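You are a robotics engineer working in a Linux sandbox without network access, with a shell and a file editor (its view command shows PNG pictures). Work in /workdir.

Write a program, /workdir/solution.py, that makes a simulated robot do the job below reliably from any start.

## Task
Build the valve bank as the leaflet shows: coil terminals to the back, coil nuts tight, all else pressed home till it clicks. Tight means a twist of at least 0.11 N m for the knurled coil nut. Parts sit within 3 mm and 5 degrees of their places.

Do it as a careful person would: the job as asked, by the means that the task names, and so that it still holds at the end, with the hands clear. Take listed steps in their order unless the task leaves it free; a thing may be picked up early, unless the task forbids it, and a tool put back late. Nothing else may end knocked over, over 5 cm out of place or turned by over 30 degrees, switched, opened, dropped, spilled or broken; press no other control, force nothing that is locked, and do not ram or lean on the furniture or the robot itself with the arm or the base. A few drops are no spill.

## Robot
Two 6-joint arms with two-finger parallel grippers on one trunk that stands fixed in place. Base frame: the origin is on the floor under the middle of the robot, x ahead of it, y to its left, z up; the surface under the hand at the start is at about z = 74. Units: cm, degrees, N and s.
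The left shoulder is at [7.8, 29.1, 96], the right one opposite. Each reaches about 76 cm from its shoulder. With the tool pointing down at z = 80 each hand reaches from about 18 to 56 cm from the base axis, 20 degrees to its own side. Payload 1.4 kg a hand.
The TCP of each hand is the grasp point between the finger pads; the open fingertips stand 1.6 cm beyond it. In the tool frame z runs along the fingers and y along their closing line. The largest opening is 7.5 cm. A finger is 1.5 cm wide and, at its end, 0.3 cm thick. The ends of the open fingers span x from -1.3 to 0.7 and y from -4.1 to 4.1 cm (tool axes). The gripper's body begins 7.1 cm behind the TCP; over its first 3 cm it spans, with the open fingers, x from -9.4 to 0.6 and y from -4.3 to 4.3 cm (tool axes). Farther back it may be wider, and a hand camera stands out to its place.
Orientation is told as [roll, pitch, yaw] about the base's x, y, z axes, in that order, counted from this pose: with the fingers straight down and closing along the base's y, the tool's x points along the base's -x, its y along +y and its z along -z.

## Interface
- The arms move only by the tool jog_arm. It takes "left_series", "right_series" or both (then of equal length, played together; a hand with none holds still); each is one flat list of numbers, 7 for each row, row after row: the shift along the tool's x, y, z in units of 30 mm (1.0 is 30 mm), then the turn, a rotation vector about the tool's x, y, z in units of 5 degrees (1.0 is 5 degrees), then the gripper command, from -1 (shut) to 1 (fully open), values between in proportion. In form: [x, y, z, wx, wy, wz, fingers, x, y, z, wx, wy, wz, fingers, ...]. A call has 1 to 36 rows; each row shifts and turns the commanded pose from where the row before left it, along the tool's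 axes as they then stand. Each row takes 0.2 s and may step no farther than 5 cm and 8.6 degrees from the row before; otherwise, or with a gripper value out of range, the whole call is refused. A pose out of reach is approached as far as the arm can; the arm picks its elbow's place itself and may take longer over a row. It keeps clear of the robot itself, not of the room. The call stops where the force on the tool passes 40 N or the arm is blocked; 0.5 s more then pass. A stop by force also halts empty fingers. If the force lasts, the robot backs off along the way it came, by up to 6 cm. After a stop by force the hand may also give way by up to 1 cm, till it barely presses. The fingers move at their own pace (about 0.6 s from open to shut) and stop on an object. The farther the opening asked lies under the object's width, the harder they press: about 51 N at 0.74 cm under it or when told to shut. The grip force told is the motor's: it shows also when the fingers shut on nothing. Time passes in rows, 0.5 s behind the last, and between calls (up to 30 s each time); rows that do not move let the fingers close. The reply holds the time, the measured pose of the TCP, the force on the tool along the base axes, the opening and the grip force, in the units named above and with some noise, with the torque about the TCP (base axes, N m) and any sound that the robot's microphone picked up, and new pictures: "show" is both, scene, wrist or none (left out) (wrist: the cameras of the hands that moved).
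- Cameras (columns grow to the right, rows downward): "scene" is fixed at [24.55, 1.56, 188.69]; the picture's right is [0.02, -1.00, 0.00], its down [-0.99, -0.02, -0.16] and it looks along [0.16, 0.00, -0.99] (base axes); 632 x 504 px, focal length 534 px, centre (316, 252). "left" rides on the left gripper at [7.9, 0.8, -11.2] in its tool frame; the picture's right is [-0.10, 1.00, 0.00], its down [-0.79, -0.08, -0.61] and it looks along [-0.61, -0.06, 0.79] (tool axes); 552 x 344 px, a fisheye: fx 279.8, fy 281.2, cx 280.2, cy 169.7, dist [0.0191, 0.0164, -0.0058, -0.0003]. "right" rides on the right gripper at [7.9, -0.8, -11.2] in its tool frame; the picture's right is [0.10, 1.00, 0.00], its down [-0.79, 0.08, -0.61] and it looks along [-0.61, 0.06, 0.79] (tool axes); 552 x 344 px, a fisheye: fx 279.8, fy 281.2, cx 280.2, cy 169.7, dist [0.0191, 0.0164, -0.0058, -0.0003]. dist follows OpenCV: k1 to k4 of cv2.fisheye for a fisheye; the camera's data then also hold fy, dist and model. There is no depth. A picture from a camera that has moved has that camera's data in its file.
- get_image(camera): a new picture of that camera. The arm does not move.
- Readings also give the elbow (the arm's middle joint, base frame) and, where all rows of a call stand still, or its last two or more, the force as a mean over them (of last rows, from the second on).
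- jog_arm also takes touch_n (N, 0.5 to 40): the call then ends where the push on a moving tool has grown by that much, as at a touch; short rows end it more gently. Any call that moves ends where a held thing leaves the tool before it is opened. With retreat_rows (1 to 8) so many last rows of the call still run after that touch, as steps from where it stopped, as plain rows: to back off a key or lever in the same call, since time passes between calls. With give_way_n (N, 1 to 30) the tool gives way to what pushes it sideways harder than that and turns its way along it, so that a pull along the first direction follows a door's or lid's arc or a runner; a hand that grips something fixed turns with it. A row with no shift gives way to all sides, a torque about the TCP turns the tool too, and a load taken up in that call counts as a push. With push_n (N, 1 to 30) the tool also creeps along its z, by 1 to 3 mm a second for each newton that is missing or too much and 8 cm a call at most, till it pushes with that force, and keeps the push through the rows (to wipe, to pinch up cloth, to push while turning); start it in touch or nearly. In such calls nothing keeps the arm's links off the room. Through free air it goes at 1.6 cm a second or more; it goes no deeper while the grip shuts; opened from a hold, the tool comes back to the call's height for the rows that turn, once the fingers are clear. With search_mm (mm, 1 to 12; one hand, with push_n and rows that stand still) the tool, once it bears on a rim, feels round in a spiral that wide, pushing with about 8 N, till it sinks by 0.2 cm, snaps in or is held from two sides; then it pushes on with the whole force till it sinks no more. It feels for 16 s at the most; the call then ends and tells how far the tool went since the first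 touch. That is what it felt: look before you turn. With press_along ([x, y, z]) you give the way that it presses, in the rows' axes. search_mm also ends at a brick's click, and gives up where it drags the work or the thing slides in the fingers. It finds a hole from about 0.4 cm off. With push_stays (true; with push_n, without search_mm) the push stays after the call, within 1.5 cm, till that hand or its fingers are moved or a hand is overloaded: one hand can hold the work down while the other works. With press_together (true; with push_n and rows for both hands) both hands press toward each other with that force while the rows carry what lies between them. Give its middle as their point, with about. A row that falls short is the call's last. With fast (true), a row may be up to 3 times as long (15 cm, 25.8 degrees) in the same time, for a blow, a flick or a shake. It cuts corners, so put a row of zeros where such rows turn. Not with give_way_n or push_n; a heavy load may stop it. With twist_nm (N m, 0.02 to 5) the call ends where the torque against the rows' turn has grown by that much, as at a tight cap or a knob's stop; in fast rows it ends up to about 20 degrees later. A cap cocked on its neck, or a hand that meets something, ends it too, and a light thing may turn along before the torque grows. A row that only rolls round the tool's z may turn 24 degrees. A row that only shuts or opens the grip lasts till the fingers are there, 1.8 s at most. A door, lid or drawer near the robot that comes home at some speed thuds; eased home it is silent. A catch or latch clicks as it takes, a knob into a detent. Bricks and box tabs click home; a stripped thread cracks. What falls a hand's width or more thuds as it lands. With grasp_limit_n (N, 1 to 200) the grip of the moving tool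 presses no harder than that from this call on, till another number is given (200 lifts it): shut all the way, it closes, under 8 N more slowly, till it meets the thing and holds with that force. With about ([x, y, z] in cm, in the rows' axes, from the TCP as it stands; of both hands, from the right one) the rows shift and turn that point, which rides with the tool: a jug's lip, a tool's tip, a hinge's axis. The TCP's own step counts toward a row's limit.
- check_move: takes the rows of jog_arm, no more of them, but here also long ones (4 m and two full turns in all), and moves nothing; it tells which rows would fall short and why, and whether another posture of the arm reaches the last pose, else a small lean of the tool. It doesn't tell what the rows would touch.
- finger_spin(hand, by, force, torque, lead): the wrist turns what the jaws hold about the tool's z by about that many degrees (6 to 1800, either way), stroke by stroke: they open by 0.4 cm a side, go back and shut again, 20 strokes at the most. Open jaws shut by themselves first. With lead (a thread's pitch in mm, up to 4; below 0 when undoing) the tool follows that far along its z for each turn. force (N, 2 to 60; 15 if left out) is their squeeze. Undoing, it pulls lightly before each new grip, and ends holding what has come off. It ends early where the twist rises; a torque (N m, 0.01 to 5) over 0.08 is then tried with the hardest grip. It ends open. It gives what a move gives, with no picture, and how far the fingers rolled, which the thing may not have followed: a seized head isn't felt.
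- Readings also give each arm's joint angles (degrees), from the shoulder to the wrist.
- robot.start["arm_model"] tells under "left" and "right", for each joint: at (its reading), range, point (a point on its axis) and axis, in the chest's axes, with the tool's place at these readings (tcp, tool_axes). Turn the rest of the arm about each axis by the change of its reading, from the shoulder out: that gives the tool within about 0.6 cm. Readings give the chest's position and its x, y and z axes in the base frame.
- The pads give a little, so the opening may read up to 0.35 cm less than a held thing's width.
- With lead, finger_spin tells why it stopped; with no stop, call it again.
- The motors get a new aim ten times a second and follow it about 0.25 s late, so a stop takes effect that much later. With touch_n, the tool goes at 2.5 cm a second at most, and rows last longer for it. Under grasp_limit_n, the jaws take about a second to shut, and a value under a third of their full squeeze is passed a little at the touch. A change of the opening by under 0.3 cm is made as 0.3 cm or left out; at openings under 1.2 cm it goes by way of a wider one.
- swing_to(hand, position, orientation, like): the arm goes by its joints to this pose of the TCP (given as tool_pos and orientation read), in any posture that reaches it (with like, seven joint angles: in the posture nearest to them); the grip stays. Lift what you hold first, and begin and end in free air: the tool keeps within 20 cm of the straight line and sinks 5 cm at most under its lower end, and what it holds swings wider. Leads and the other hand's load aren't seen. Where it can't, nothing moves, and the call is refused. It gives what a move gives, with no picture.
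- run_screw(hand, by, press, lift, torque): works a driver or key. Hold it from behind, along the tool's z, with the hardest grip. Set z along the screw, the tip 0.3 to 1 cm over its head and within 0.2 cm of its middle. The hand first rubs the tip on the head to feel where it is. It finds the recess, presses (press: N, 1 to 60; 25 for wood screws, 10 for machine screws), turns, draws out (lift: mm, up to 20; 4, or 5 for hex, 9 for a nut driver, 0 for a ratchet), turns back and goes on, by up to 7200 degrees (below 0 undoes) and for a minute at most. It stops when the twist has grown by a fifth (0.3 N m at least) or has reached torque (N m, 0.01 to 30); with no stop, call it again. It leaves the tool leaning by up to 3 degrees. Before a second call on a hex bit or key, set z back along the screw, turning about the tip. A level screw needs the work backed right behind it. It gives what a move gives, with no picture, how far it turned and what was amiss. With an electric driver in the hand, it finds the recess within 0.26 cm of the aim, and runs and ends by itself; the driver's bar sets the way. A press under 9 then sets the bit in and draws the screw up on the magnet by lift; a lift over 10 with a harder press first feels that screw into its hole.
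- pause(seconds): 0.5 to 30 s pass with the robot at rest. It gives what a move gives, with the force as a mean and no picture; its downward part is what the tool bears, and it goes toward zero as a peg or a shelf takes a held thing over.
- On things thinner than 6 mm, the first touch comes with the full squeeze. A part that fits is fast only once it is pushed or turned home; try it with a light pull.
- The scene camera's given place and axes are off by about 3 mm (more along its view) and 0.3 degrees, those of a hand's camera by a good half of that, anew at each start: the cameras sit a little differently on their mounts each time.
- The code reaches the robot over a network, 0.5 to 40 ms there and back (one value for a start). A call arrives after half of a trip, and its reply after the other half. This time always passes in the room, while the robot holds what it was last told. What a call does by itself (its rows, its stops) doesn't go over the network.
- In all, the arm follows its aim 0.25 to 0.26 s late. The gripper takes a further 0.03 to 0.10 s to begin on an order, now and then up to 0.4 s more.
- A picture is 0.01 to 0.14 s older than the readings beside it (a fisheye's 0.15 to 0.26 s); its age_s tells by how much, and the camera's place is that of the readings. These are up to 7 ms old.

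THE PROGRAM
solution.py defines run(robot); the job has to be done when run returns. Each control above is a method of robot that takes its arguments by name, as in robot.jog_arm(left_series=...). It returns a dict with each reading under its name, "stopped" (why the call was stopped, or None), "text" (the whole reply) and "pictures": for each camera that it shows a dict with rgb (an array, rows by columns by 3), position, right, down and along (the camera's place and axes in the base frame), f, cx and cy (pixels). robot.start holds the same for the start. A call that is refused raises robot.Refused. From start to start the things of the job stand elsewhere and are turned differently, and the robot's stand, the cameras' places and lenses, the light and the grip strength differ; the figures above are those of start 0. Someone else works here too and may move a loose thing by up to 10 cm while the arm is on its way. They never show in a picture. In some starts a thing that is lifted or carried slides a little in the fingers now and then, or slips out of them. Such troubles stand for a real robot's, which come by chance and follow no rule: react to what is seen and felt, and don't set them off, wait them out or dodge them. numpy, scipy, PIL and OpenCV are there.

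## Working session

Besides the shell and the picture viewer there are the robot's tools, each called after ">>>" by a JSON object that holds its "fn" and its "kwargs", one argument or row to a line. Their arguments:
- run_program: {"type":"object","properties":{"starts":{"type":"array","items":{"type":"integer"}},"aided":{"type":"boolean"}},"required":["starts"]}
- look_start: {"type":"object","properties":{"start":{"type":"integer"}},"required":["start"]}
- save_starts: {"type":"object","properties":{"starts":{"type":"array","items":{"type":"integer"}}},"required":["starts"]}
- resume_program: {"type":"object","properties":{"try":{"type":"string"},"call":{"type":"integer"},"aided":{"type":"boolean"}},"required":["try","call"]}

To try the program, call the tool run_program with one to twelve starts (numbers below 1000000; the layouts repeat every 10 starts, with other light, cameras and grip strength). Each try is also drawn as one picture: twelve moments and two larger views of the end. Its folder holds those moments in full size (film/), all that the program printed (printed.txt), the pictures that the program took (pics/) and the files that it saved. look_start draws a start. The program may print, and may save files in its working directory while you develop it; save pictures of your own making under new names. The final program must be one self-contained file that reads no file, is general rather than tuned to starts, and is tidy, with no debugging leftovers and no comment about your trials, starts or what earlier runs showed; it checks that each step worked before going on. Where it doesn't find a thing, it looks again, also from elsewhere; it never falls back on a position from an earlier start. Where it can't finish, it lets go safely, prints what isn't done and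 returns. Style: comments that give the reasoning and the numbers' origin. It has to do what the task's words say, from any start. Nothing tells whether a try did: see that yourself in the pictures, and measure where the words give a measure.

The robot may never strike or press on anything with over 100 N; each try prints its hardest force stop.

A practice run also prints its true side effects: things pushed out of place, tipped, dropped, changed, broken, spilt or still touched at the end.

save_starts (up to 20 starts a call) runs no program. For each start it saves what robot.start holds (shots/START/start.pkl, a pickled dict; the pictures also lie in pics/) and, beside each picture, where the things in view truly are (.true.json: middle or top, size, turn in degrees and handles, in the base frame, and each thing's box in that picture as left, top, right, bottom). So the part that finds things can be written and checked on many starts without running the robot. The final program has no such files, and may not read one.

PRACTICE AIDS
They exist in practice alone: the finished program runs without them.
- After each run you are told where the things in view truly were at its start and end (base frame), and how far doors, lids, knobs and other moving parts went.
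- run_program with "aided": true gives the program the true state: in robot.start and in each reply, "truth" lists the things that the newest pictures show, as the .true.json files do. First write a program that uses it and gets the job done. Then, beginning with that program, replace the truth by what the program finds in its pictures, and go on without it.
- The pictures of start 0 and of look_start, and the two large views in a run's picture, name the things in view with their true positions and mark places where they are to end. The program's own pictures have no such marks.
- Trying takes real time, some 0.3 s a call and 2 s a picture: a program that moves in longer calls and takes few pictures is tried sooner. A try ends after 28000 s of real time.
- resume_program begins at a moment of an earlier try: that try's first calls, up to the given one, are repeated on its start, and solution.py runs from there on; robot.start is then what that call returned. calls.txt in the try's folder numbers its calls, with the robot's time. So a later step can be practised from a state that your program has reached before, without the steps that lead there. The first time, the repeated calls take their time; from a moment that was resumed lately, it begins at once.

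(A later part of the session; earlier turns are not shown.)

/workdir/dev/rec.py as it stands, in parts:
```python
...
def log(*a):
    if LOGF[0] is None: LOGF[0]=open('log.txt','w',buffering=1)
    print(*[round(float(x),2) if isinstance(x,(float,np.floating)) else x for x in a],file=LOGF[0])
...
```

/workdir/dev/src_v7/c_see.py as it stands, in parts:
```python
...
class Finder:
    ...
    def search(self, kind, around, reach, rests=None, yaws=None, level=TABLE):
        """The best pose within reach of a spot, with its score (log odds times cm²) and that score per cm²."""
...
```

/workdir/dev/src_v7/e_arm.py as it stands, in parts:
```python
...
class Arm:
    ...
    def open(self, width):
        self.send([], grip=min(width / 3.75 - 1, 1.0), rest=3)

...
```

```bash
cd /workdir; cat > dev/p5.py <<'E'
# best 'fitted' share per check look, by kind
import sys,glob,re,collections,os
import numpy as np
out=collections.defaultdict(list)
for run in sys.argv[1:]:
  for d in sorted(glob.glob('/workdir/runs/'+run+'*')):
    if not os.path.exists(d+'/log.txt'): continue
    cur=None;best=None
    for l in open(d+'/log.txt'):
        l=re.sub(r'  +',' ',l.rstrip())
        if l.startswith(' look'):
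            if cur: out[cur].append((best or 0,d[-9:]))
            m=re.search(r'check (.*) [\d.]+$',l); cur=m and re.sub(r'(back|front|blue|green|yellow|orange) | (in|on) the.*','',m[1]); best=None
        elif l.startswith(' fitted'):
            best=float(re.search(r' ([\d.]+) \d+ \[',l)[1])
for k,v in out.items():
    s=np.array([x[0] for x in v]); print(k,len(s),'none',(s==0).sum(),np.percentile(s[s>0],[0,5,10,25,50,75]).round(2),[x for x in sorted(v) if 0<x[0]][:8])
E
python3 dev/p5.py 029_ 034_ | cut -c1-330; cat dev/p3.py; cat dev/p2.py
```

```text
valve 90 none 10 [0.44 0.8  0.83 0.85 0.88 0.9 ] [(0.44, '9_start16'), (0.73, '4_start16'), (0.77, '9_start10'), (0.79, '4_start16'), (0.8, '4_start16'), (0.8, '4_start16'), (0.81, '4_start10'), (0.82, '4_start17')]
plate 14 none 0 [0.96 0.97 0.97 0.97 0.98 0.99] [(0.96, '9_start17'), (0.97, '4_start17'), (0.97, '4_start28'), (0.97, '4_start49'), (0.98, '4_start12'), (0.98, '4_start13'), (0.98, '4_start34'), (0.98, '9_start10')]
coil 63 none 0 [0.58 0.62 0.69 0.74 0.8  0.84] [(0.58, '4_start12'), (0.58, '9_start12'), (0.61, '4_start17'), (0.62, '4_start28'), (0.66, '4_start49'), (0.68, '4_start34'), (0.68, '9_start17'), (0.71, '4_start28')]
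nut 127 none 2 [0.56 0.64 0.66 0.76 0.84 0.88] [(0.56, '9_start13'), (0.57, '4_start10'), (0.59, '9_start11'), (0.63, '9_start12'), (0.63, '9_start18'), (0.64, '4_start12'), (0.64, '4_start28'), (0.64, '9_start12')]
stopper 125 none 78 [0.4  0.46 0.59 0.72 0.84 1.  ] [(0.4, '4_start12'), (0.41, '9_start12'), (0.42, '4_start12'), (0.55, '9_start12'), (0.58, '9_start11'), (0.59, '9_start11'), (0.64, '9_start12'), (0.69, '4_start16')]
silencer 36 none 0 [0.45 0.49 0.52 0.54 0.62 0.68] [(0.45, '9_start10'), (0.48, '4_start49'), (0.49, '4_start28'), (0.52, '9_start13'), (0.53, '4_start13'), (0.53, '9_start10'), (0.53, '9_start13'), (0.54, '9_start12')]
gauge 18 none 3 [0.62 0.62 0.62 0.64 0.76 0.8 ] [(0.62, '4_start12'), (0.62, '9_start11'), (0.62, '9_start12'), (0.64, '4_start16'), (0.65, '4_start10'), (0.71, '9_start18'), (0.75, '4_start49'), (0.76, '9_start13')]
nipple 41 none 16 [0.39 0.4  0.42 0.49 0.55 0.58] [(0.39, '4_start13'), (0.4, '9_start13'), (0.42, '4_start28'), (0.43, '4_start16'), (0.47, '4_start34'), (0.48, '9_start11'), (0.49, '9_start16'), (0.51, '4_start49')]
import sys,glob,re,numpy as np,collections
D=collections.defaultdict(list)
for run in sys.argv[1:]:
  for d in sorted(glob.glob('/workdir/runs/'+run+'*')):
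    txt=open(d+'/log.txt').read()
    for m in re.finditer(r'look (\d+) (pick|confirm) ([a-z ]+?) [\d.]+\n(.*?)(?=    look |\Z)',txt,re.S):
        body=m[4]; rests=[tuple(map(float,l.split()[1:])) for l in body.split('\n') if l.strip().startswith('rest')]
        f=re.search(r'find \w+( valve)? \[.*?\] (\d)',body)
        if not f: continue
        b=[x for x in rests if x[0]==int(f[2])]; obs=[float(x) for x in re.findall(r'share (\S+)',body[f.end():])]
        if b and obs and obs[0]>0.37: D[m[3].split()[-1],m[2]].append((b[0][2],obs[0],d[-11:].replace('start',''),m[1]))
for k,v in sorted(D.items()):
    v.sort(); print(k,len(v),np.percentile([x[0] for x in v],[5,10,25,50]).round(2),[x for x in v if x[0]<1.3][:7])
# sightings: best rest line and obs share, labelled by truth
import sys,glob,re,pickle,numpy as np
sys.path.insert(0,"/workdir"); word,tw=sys.argv[1].split(':'); rows=[]
for run in sys.argv[2:]:
  for d in sorted(glob.glob('/workdir/runs/'+run+'*')):
    R=pickle.load(open(d+'/rec.pkl','rb')); txt=open(d+'/log.txt').read()
    for m in re.finditer(r'look (\d+) (pick|confirm) '+word+r'[^\n]*\n(.*?)(?=    look |\Z)',txt,re.S):
        r=R[int(m[1])]; body=m[3]
        rests=[tuple(map(float,l.split()[1:])) for l in body.split('\n') if l.strip().startswith('rest')]
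        f=re.search(r'find \w+( valve)? \[.*?\] (\d)',body)
        if not f: continue
        b=[x for x in rests if x[0]==int(f[2])]
        obs=[float(x) for x in re.findall(r'share (\S+)',body[f.end():])]
        fits=[x for x in r['fits']]
        T=r.get('truth'); T=T['things'] if isinstance(T,dict) else T
        C=np.array([x['centre'] for x in T or [] if tw in x['name'] and x['centre'][2]<80]).reshape(-1,3)
        if not fits or not b: continue
        # where the last fit's pixels lie vs. the true parts
        import solution as S
        P=S.Picture({**r['pic'],'rgb':None},r['pose']); px=fits[-1]['pixels'].mean(0)
        dist=min([np.linalg.norm(P.project(c)-px)*np.linalg.norm(c-r['pose'][:3,3])/280 for c in C],default=9)
        rows.append((dist<2.2,d[-11:],m[1],m[2],b[0],obs[:2],round(dist,1)))
T=[r for r in rows if r[0]]; F=[r for r in rows if not r[0]]
for k,n in ((2,'match'),(3,'share')): print('true',len(T),n,np.percentile([r[4][k] for r in T],[0,2,5,10,25,50]).round(2))
print('true obs',np.percentile([r[5][0] for r in T if r[5]],[0,2,5,10,25,50]).round(2))
print('weak true',[(r[1][-2:],r[2],r[4][0],r[4][2],r[5][:1]) for r in T if r[4][2]<1.0 or r[5] and r[5][0]<0.5][:25])
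print('false',[(r[1][-2:],r[2],int(r[4][0]),r[4][2],r[5][0]) for r in F if r[5] and r[5][0]>0.37])
```

```bash
cd /workdir; python3 dev/p3.py 029_ 033_ 034_ | cut -c1-400; python3 dev/p2.py nut:nut 033_ 034_ 2>&1 | cut -c1-1500
```

```text
('coil', 'confirm') 4 [1.67 1.78 2.09 2.71] []
('coil', 'pick') 99 [2.53 3.18 3.56 3.87] []
('gauge', 'confirm') 2 [2.84 2.84 2.86 2.88] []
('gauge', 'pick') 19 [1.44 2.15 2.5  2.62] []
('nipple', 'confirm') 2 [2.56 2.58 2.62 2.68] []
('nipple', 'pick') 33 [2.04 2.31 2.69 2.97] []
('nut', 'confirm') 26 [0.4  0.42 0.62 2.98] [(0.36, 0.45, '034_34', '44'), (0.39, 0.4, '034_34', '264'), (0.41, 0.39, '034_34', '278'), (0.43, 0.38, '034_34', '247'), (0.47, 0.43, '034_34', '272'), (0.49, 0.43, '034_34', '340'), (0.57, 0.46, '034_34', '266')]
('nut', 'pick') 83 [2.21 2.77 3.6  4.18] [(0.84, 0.43, '034_34', '248')]
('plate', 'confirm') 14 [1.55 1.89 2.62 2.86] []
('plate', 'pick') 29 [1.91 2.   2.52 3.03] []
('silencer', 'confirm') 15 [1.31 1.4  1.46 2.04] [(1.16, 0.68, '034_17', '9')]
('silencer', 'pick') 58 [1.5  1.76 2.38 2.92] [(0.82, 0.57, '034_13', '238'), (1.1, 0.49, '029_13', '255'), (1.16, 0.57, '034_13', '227')]
('stopper', 'confirm') 66 [0.99 1.26 1.52 2.53] [(0.49, 0.39, '034_12', '308'), (0.93, 0.42, '034_12', '421'), (0.95, 0.44, '034_12', '422'), (0.98, 0.5, '034_12', '269'), (1.01, 0.49, '034_12', '273'), (1.14, 0.66, '034_12', '16'), (1.25, 0.71, '029_12', '11')]
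('stopper', 'pick') 89 [1.23 1.6  2.56 2.82] [(1.08, 0.38, '034_12', '381'), (1.11, 0.44, '034_12', '294'), (1.14, 0.46, '034_12', '391'), (1.19, 0.43, '034_12', '374'), (1.22, 0.41, '034_12', '387'), (1.24, 0.48, '034_12', '390'), (1.27, 0.38, '034_12', '313')]
('valve', 'confirm') 27 [0.37 0.42 0.59 1.93] [(0.3, 0.38, '029_16', '73'), (0.37, 0.47, '029_16', '276'), (0.38, 0.48, '029_16', '273'), (0.44, 0.38, '029_16', '77'), (0.54, 0.42, '029_16', '79'), (0.56, 0.39, '029_16', '94'), (0.59, 0.38, '029_16', '70')]
('valve', 'pick') 149 [1.22 1.44 1.86 2.27] [(0.63, 0.9, '029_11', '48'), (0.66, 0.42, '029_16', '271'), (0.73, 0.48, '029_17', '40'), (0.77, 0.9, '029_11', '57'), (0.98, 0.54, '029_17', '37'), (1.14, 0.88, '029_17', '43'), (1.16, 0.81, '034_28', '117')]
true 50 match [0.75 1.22 1.69 2.46 3.59 4.34]
true 50 share [0.33 0.36 0.41 0.46 0.64 0.72]
true obs [0.32 0.34 0.36 0.47 0.63 0.72]
weak true [('10', '173', 0.0, 5.07, [0.47]), ('12', '105', 0.0, 3.93, [0.34]), ('12', '107', 0.0, 3.27, [0.35]), ('28', '77', 1.0, 0.75, [0.43]), ('28', '239', 2.0, 1.23, [0.32]), ('28', '270', 1.0, 3.41, [0.38])]
false [('34', '44', 1, 0.36, 0.45), ('34', '228', 0, 0.96, 0.41), ('34', '247', 0, 0.43, 0.38), ('34', '248', 1, 0.84, 0.43), ('34', '264', 0, 0.39, 0.4), ('34', '266', 0, 0.57, 0.46), ('34', '272', 0, 0.47, 0.43), ('34', '278', 0, 0.41, 0.39), ('34', '340', 0, 0.49, 0.43)]
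```

```bash
cd /workdir; grep -n "found blue\|confirm blue\|SNAG\|== \|pick blue" runs/034_start28/log.txt | sed 's/  */ /g' | cut -c1-170 | head -70; python3 dev/st.py 034_ | fold -w 230 | head -120
```

```text
19: found blue valve [63.54 20.6 75.1 ] 1.03 1
39: found blue valve [63.54 20.6 75.1 ] 1.03 1
40: look 7 confirm blue valve 105.7
45: confirm blue valve [63.52 20.75 75.1 ] True
80:== hunted orange valve [28.55 28.9 75.1 ] 1 0.79
208:===== stock [('blue valve', [63.5, 20.8], 1), ('green valve', [45.9, 36.0], 2), ('yellow valve', [30.4, -6.8], 1), ('orange valve', [28.6, 28.9], 1), ('gauge', [57.9,
209:===== blue valve 486.9 572.9 398
213:== early plate [68.44 6.96 74.9 ]
222:== hard plate [68.45 6.99 74.9 ] 29.07 35.12 [-11.31 -11.31 0. ]
223:== blocker coil [61.24 11.82 75.27] 9.12
234:SNAG blue valve Snag('the part is not where it was') ['bring_forward', 'make_way', 'fetch', 'approach']
237: found blue valve [63.65 20.82 75.1 ] 1.39 1
259:== early plate [68.54 6.72 74.9 ]
268:== hard plate [68.48 6.91 74.9 ] 25.13 36.02 [-8.66 5. 0. ]
269:== blocker coil [57.31 7.01 75.27] 8.79
309:== early plate [68.48 6.91 74.9 ]
318:== hard plate [68.47 7.09 74.9 ] 8.75 34.36 [-15.45 4.14 0. ]
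319:== drag plate [68.47 7.09 74.9 ] [-15.45 4.14 0. ] lean 42.5 [-0.26 -0.71 0.65 -0.97 0.19 -0.17 0. -0.68 -0.74]
333: found blue valve [63.65 20.82 75.1 ] 1.51 1
355:== early coil [45.74 3.4 78.77]
383:SNAG blue valve Snag('the part is not where it was') ['place', 'bring_forward', 'fetch', 'approach']
386: found blue valve [63.65 20.82 75.1 ] 1.56 1
410:== early nut [50.62 0.17 78.11]
432:SNAG blue valve Snag('the part is not where it was') ['place', 'bring_forward', 'fetch', 'approach']
435: found blue valve [63.65 20.82 75.1 ] 1.53 1
460:== early nut [54.78 9.46 74.61]
483:SNAG blue valve Snag('the part is not where it was') ['<lambda>', 'place', 'bring_forward', 'make_way']
486: found blue valve [63.65 20.82 75.1 ] 1.61 1
512:== early nut [ 70.45 -56.04 74.61]
519:== hard nut [ 70.45 -56. 74.61] 22.93 inf [-8.66 5. 0. ]
520:== drag nut [ 70.45 -56. 74.61] [-8.66 5. 0. ] lean 50.0 [-0. -0.64 0.77 -1. 0. 0. -0. -0.77 -0.64]
532: found blue valve [63.65 20.82 75.1 ] 1.6 1
558:== early nut [ 70.68 -56.15 74.61]
566:== hard nut [ 69.57 -55. 75. ] 11.3 inf [-8.66 5. 0. ]
567:== drag nut [ 69.57 -55. 75. ] [-8.66 5. 0. ] lean 52.5 [ 0.5 0.53 0.69 0.87 -0.3 -0.4 -0. 0.79 -0.61]
579: found blue valve [63.65 20.82 75.1 ] 1.62 1
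605: pick blue valve L [63.72 20.65 75.1 ] lean 40.0 yaw -31.94 w 0.78 $ 1.0 23.07 False False
606: look 80 pick blue valve 1213.4
611: pick blue valve L [63.84 20.57 75.1 ] lean 40.0 yaw -31.49 w 0.78 $ 1.0 23.07 False False
612: look 81 pick blue valve 1218.8
631: look 82 pick blue valve 1236.1
638: pick blue valve R [36.33 1.95 77. ] lean 10.0 yaw 135.62 w 2.2 $ 0.0 0.48 True False
639: look 84 pick blue valve 1271.5
644: pick blue valve R [36.43 2.21 77. ] lean 10.0 yaw 135.06 w 2.2 $ 0.0 0.48 True False
645: look 85 pick blue valve 1275.8
657: look 86 pick blue valve 1285.5
703:===== green valve 1260.2 1320.8 1083
829:===== yellow valve 1456.1 1527.5 1230
921:===== orange valve 1597.8 1671.1 1327
1036:===== plate 1777.3 1853.3 1447
1078:SNAG plate Snag('the part is not where it was') ['<lambda>', 'place', 'fetch', 'approach']
1188:===== coil on the blue valve 2003.9 2051.7 1577
1280:===== coil on the green valve 2112.5 2163.4 1644
1345:===== coil on the yellow valve 2112.5 2216.5 1681
1444:===== coil on the orange valve 2276.4 2334.6 1761
1537:===== nut on the blue valve 2395.9 2448.4 1829
1779:===== nut on the green valve 2395.9 2853.9 2052
1962:===== nut on the yellow valve 2395.9 3161.9 2234
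2014:SNAG nut on the yellow valve Snag('the part is not where it was') ['<lambda>', 'place', 'fetch', 'grasp']
2233:===== nut on the orange valve 3277.7 3627.4 2477
2494:===== stopper in the yellow valve 3277.7 4028.0 2775
2628:===== stopper in the orange valve 3277.7 4149.8 2878
2697:===== back silencer 3277.7 4228.6 2932
2788:===== front silencer 3277.7 4338.6 3014
2877:===== gauge 3277.7 4426.3 3077
2942:===== nipple 3277.7 4481.8 3115
## 034_start10
pre: | stock [('blue': | blue: R43 L30 L10! | green: L-30 L20! | yellow: L-30 L20! | orange: L50 R-30 L30s! | plate: L0 R10! | coil blue: L10+ | coil green: L20+ | coil yellow: L30+ | coil orange: L40+ | nut blue: R40x+(12) | nut 
green: R30+(14) | nut yellow: R20+(15) | nut orange: R20+(13) | stopper yellow: R10 L50! | stopper orange: R30 R40! | back silencer: R30 R-30! | front silencer: R9 R-30! | gauge: L40! | nipple: R-30+ttt
## 034_start12
pre: | stock [('blue': | blue: R35 <slipped out of> R32 blk R15 R20 L20! | green: L40 L20! | yellow: L-30 L30s! | orange: L40 R20s! | plate: L10 R20! | coil blue: L30+ | coil green: L30+ | coil yellow: L40+ | coil orange: L50+ | n
ut blue: L20+(15) | nut green: R30+(16) | nut yellow: R20+(15) | nut orange: <is not where i> R20+(14) | stopper yellow: R20 R50! | stopper orange: R35 R50+tt <is not on its > <is not where i> R10 <fingers missed> L25 <fingers mis
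sed> <is not where i> R9 <fingers missed> <is not where i> R-40 <fingers missed> | back silencer: R0 R-30! | front silencer: R10 R-30! | gauge: L35! | nipple: R-30 <slipped out of> R-30+t R30 <fingers missed> R9 <fingers missed> <
is not where i> <no hand can ta>
## 034_start13
pre: | stock [('blue': | blue: L20 R42 L10! | green: L30 L-40 L20s! | yellow: R0 L-30 L20! | orange: L-30 R20s! | plate: L0 R10! | coil blue: L10+ | coil green: L20+ | coil yellow: L30+ | coil orange: L40+ | nut blue: R40xxxx+(13)
 | nut green: R30+(18) | nut yellow: R30+(16) | nut orange: R40x+(14) | stopper yellow: R40 L50+tt | stopper orange: R10 R50! | back silencer: R0 R-30! | front silencer: R50! | gauge: R40! | nipple: R-30+t
## 034_start16
pre: | stock [('blue': | blue: R30 L40 R10! | green: L40 R20! | yellow: R-30 R20! | orange: L10 R20 <slipped out of> R20! | plate: L30 R10! | coil blue: R30+ | coil green: R10+ | coil yellow: L20 R10+ | coil orange: L40 R10+ | nut
 blue: R20+(12) | nut green: R10+(13) | nut yellow: R10+(12) | nut orange: R10+(12) | stopper yellow: R50!ttt | stopper orange: R40 R50+tt | back silencer: R28 R50! | front silencer: R30! | gauge: R-19sxsxsxsx <sits askew in > L-5
! | nipple: R30 R-30sxsxsxsxsx <does not find > R-30!
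## 034_start17
pre: | stock [('blue': | blue: R20 R30 drag R10! | green: L40 R20! | yellow: L50 R20! | orange: drag L40 L-40 R20! | plate: R10! | coil blue: R10+ | coil green: L50+ | coil yellow: L30 R10+ | coil orange: L30 R10+ | nut blue: R20+
(12) | nut green: R10+(12) | nut yellow: R10+(12) | nut orange: R10+(12) | stopper yellow: R30 R50+t <is not on its > R40 R50+t <is not on its > R-10 R50+ <is not on its > R-20 R50+ <is not on its > drag <is not where i> R40! | st
opper orange: <it is nowhere > drag drag drag R40! | back silencer: R40sx! | front silencer: R-30! | gauge: R20! | nipple: R-30sxsxsxs+ <is not on its > R40 <slipped out of> R40!
## 034_start28
pre: | stock [('blue': | blue: blk <is not where i> blk L20 drag <is not where i> <is not where i> <is not where i> drag drag L40 R10! | green: L0 L50 R20s! | yellow: L50 R20s! | orange: L10 L-40 R20s! | plate: <is not where i> L0
 R10! | coil blue: L0 R20+ | coil green: R20+ | coil yellow: L0 R10+ | coil orange: L10 R10+ | nut blue: R20+(14) | nut green: R20+(12) | nut yellow: R40 <is not where i> R10+(12) | nut orange: R50 R-20+(12) | stopper yellow: R40s
x! | stopper orange: R40! | back silencer: R20 R-30+t | front silencer: R10 R-30! | gauge: R20! | nipple: R10 R-30!
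## 034_start34
pre: | stock [('blue': | blue: L50 <a finger has l> R30 L20s! | green: L0 L-30 L20s! | yellow: L-40 R20! | orange: R40 R10! | plate: L30 R10! | coil blue: L20+ | coil green: L30+ | coil yellow: L40+ | coil orange: L0 R10+ | nut bl
ue: R30+(13) <nut does not c>(4) | nut green: R20+(14) | nut yellow: R40xxx+(12) | nut orange: <is not where i> blk R10 <is not where i> R-19 <fingers missed> <is not where i> R10 <fingers missed> L10 <fingers missed> <is not wher
e i> <looks at do no> | stopper yellow: R35 R50+t | stopper orange: R30 L50+t | back silencer: R-30! | front silencer: R28s! | gauge: R40! | nipple: R-30! <looks at do no> <is not where i> <is not where i> R20+(12)tt
## 034_start49
pre: | stock [('blue': | blue: drag R30 L30s! | green: L40 R20! | yellow: R30 R10! | orange: L0 L-40 R20! | plate: L0 R20! | coil blue: L40+ | coil green: R10+ | coil yellow: R30+ | coil orange: <is not where i> L0 R10+ | nut blue
: R20+(12) | nut green: R10xx+(12) | nut yellow: R10+(12) | nut orange: R30+(13) | stopper yellow: R10 R50! | stopper orange: R-30 R50! | back silencer: R30 R-30sxsx! | front silencer: R10 R-30! | gauge: R20! | nipple: R10 R-30!
```

```bash
cd /workdir; ls -t dev/*.py | head -30 | tr '\n' ' '; grep -l "resum\|def run" dev/e*.py | tr '\n' ' '; echo; for f in $(ls -t dev/e[0-9]*.py | head -3); do echo "--- $f"; cat $f | cut -c1-220; done; sed -n '/===== stopper in the orange/,$p' runs/034_start12/log.txt | grep -n "look 21[5-9]\|look 22[0-9]\|SNAG\|found stop" | head -30; head -3 runs/034_start12/calls.txt | cut -c1-200
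```

```text
dev/p5.py dev/p4.py dev/p3.py dev/p2.py dev/p1.py dev/ov.py dev/sc.py dev/m1.py dev/e40.py dev/h4.py dev/h3.py dev/h2.py dev/h1.py dev/k2.py dev/c1.py dev/s11.py dev/v1.py dev/p7.py dev/k1.py dev/o2.py dev/o1.py dev/e32.py dev/b1.py dev/s5.py dev/n4.py dev/s4.py dev/n3.py dev/ck.py dev/rec.py dev/e31.py dev/e1.py dev/e10.py dev/e11.py dev/e12.py dev/e2.py dev/e20.py dev/e21.py dev/e22.py dev/e23.py dev/e3.py dev/e4.py dev/e7.py dev/e8.py dev/e9.py 
--- dev/e40.py

def SKIP(step): return True
--- dev/e32.py

_press=Hand.press
def press(self,point,forces):
    if self.thing and self.thing.kind in (STOPPER,NIPPLE,SILENCER,GAUGE): forces=[f for f in forces if f<=8]
    _press(self,point,forces)
Hand.press=press
--- dev/e31.py

def build(self):
    self.attempt("survey", 3, self.survey)
    for hand in self.hands[::-1]: self.use(hand)
    far=sorted(self.bench.loose,key=lambda t:-min(norm((t.middle-h.base)[:2]) for h in self.hands)-10*(t.kind is NUT_KIND))[:6]
    for k,(kind,mid) in enumerate([(t.kind,t.middle) for t in far]):
      for fam in ([0,0,0],[0,30,30] if k%2 else [30,0,30]):
        def act():
            nonlocal mid
            FAM[:]=fam
            thing=min(self.bench.at_hand(kind),key=lambda t:norm(t.middle-mid))
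            self.confirm(thing)
            price,hand,tool,way,force=self.best_drag(thing,self.bench.things(thing))
            if hand is None: return print(kind.name,mid,'no drag')
            a=thing.middle; TAG[0]='drag'
            self.use(hand).drag(thing,tool,way,force); self.bench.loose.remove(thing)
            self.survey()
            if not self.bench.at_hand(kind): self.hunt(kind)
            n=min(self.bench.at_hand(kind),key=lambda t:norm(t.middle-a-way/2)); mid=n.middle
            print(kind.name[:6],a[:2].round(),'top' if force>2 else 'hook' if tool[:3,2]@unit(way)<-0.02 else 'side','way',way[:2].round(1),'lean',round(np.degrees(np.arccos(-tool[2,2]))),'roll',tool[2,1].round(1),'moved
        self.attempt(kind.name,1,act); dump()
    for s in self.steps: s.done=True
Job.build=build
25:    look 215 put 2709.3
31:    look 216 pick stopper 2724.7
37:    look 217 pick stopper 2728.8
44:    look 218 pick stopper 2735.9
46:    look 219 insert stopper in the orange valve 2749.4
64:    look 220 insert stopper in the orange valve 2757.9
79:    look 221 insert stopper in the orange valve 2775.3
82:    look 222 check stopper in the orange valve 2779.9
85:    look 223 check stopper in the orange valve 2788.4
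88:    look 224 check stopper in the orange valve 2793.9
91:    look 225 check stopper in the orange valve 2801.6
97:    look 226 tap 2807.2
117:    look 227 check stopper in the orange valve 2836.2
120:    look 228 check stopper in the orange valve 2842.5
123:    look 229 check stopper in the orange valve 2847.9
163:SNAG stopper in the orange valve Snag('the part is not on its seat') ['attempt', '<lambda>', 'secure']
280:SNAG stopper in the orange valve Snag('the part is not where it was') ['place', 'bring_forward', 'fetch', 'grasp']
287:   found stopper [44.74 -9.87 80.93] kept 0
317:SNAG stopper in the orange valve Snag('the fingers missed the part') ['place', 'bring_forward', 'fetch', 'grasp']
324:   found stopper [45.19 -9.62 80.93] kept 0
351:SNAG stopper in the orange valve Snag('the fingers missed the part') ['place', 'bring_forward', 'fetch', 'grasp']
358:   found stopper [45.15 -9.37 80.93] kept 0
389:SNAG stopper in the orange valve Snag('the part is not where it was') ['<lambda>', 'place', 'fetch', 'grasp']
396:   found stopper [42.01 -9.54 80.93] kept 0
424:SNAG stopper in the orange valve Snag('the fingers missed the part') ['<lambda>', 'place', 'fetch', 'grasp']
431:   found stopper [ 43.52 -10.09  80.93] kept 0
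496:SNAG stopper in the orange valve Snag('the part is not where it was') ['place', 'bring_forward', 'fetch', 'grasp']
503:   found stopper [ 43.23 -10.14  80.93] kept 0
551:SNAG stopper in the orange valve Snag('the fingers missed the part') ['<lambda>', 'place', 'fetch', 'grasp']
559:   found stopper [45.06 -9.91 80.93] kept 0
1 1.2 s swing_to
2 1.9 s swing_to
3 2.7 s jog_arm
```

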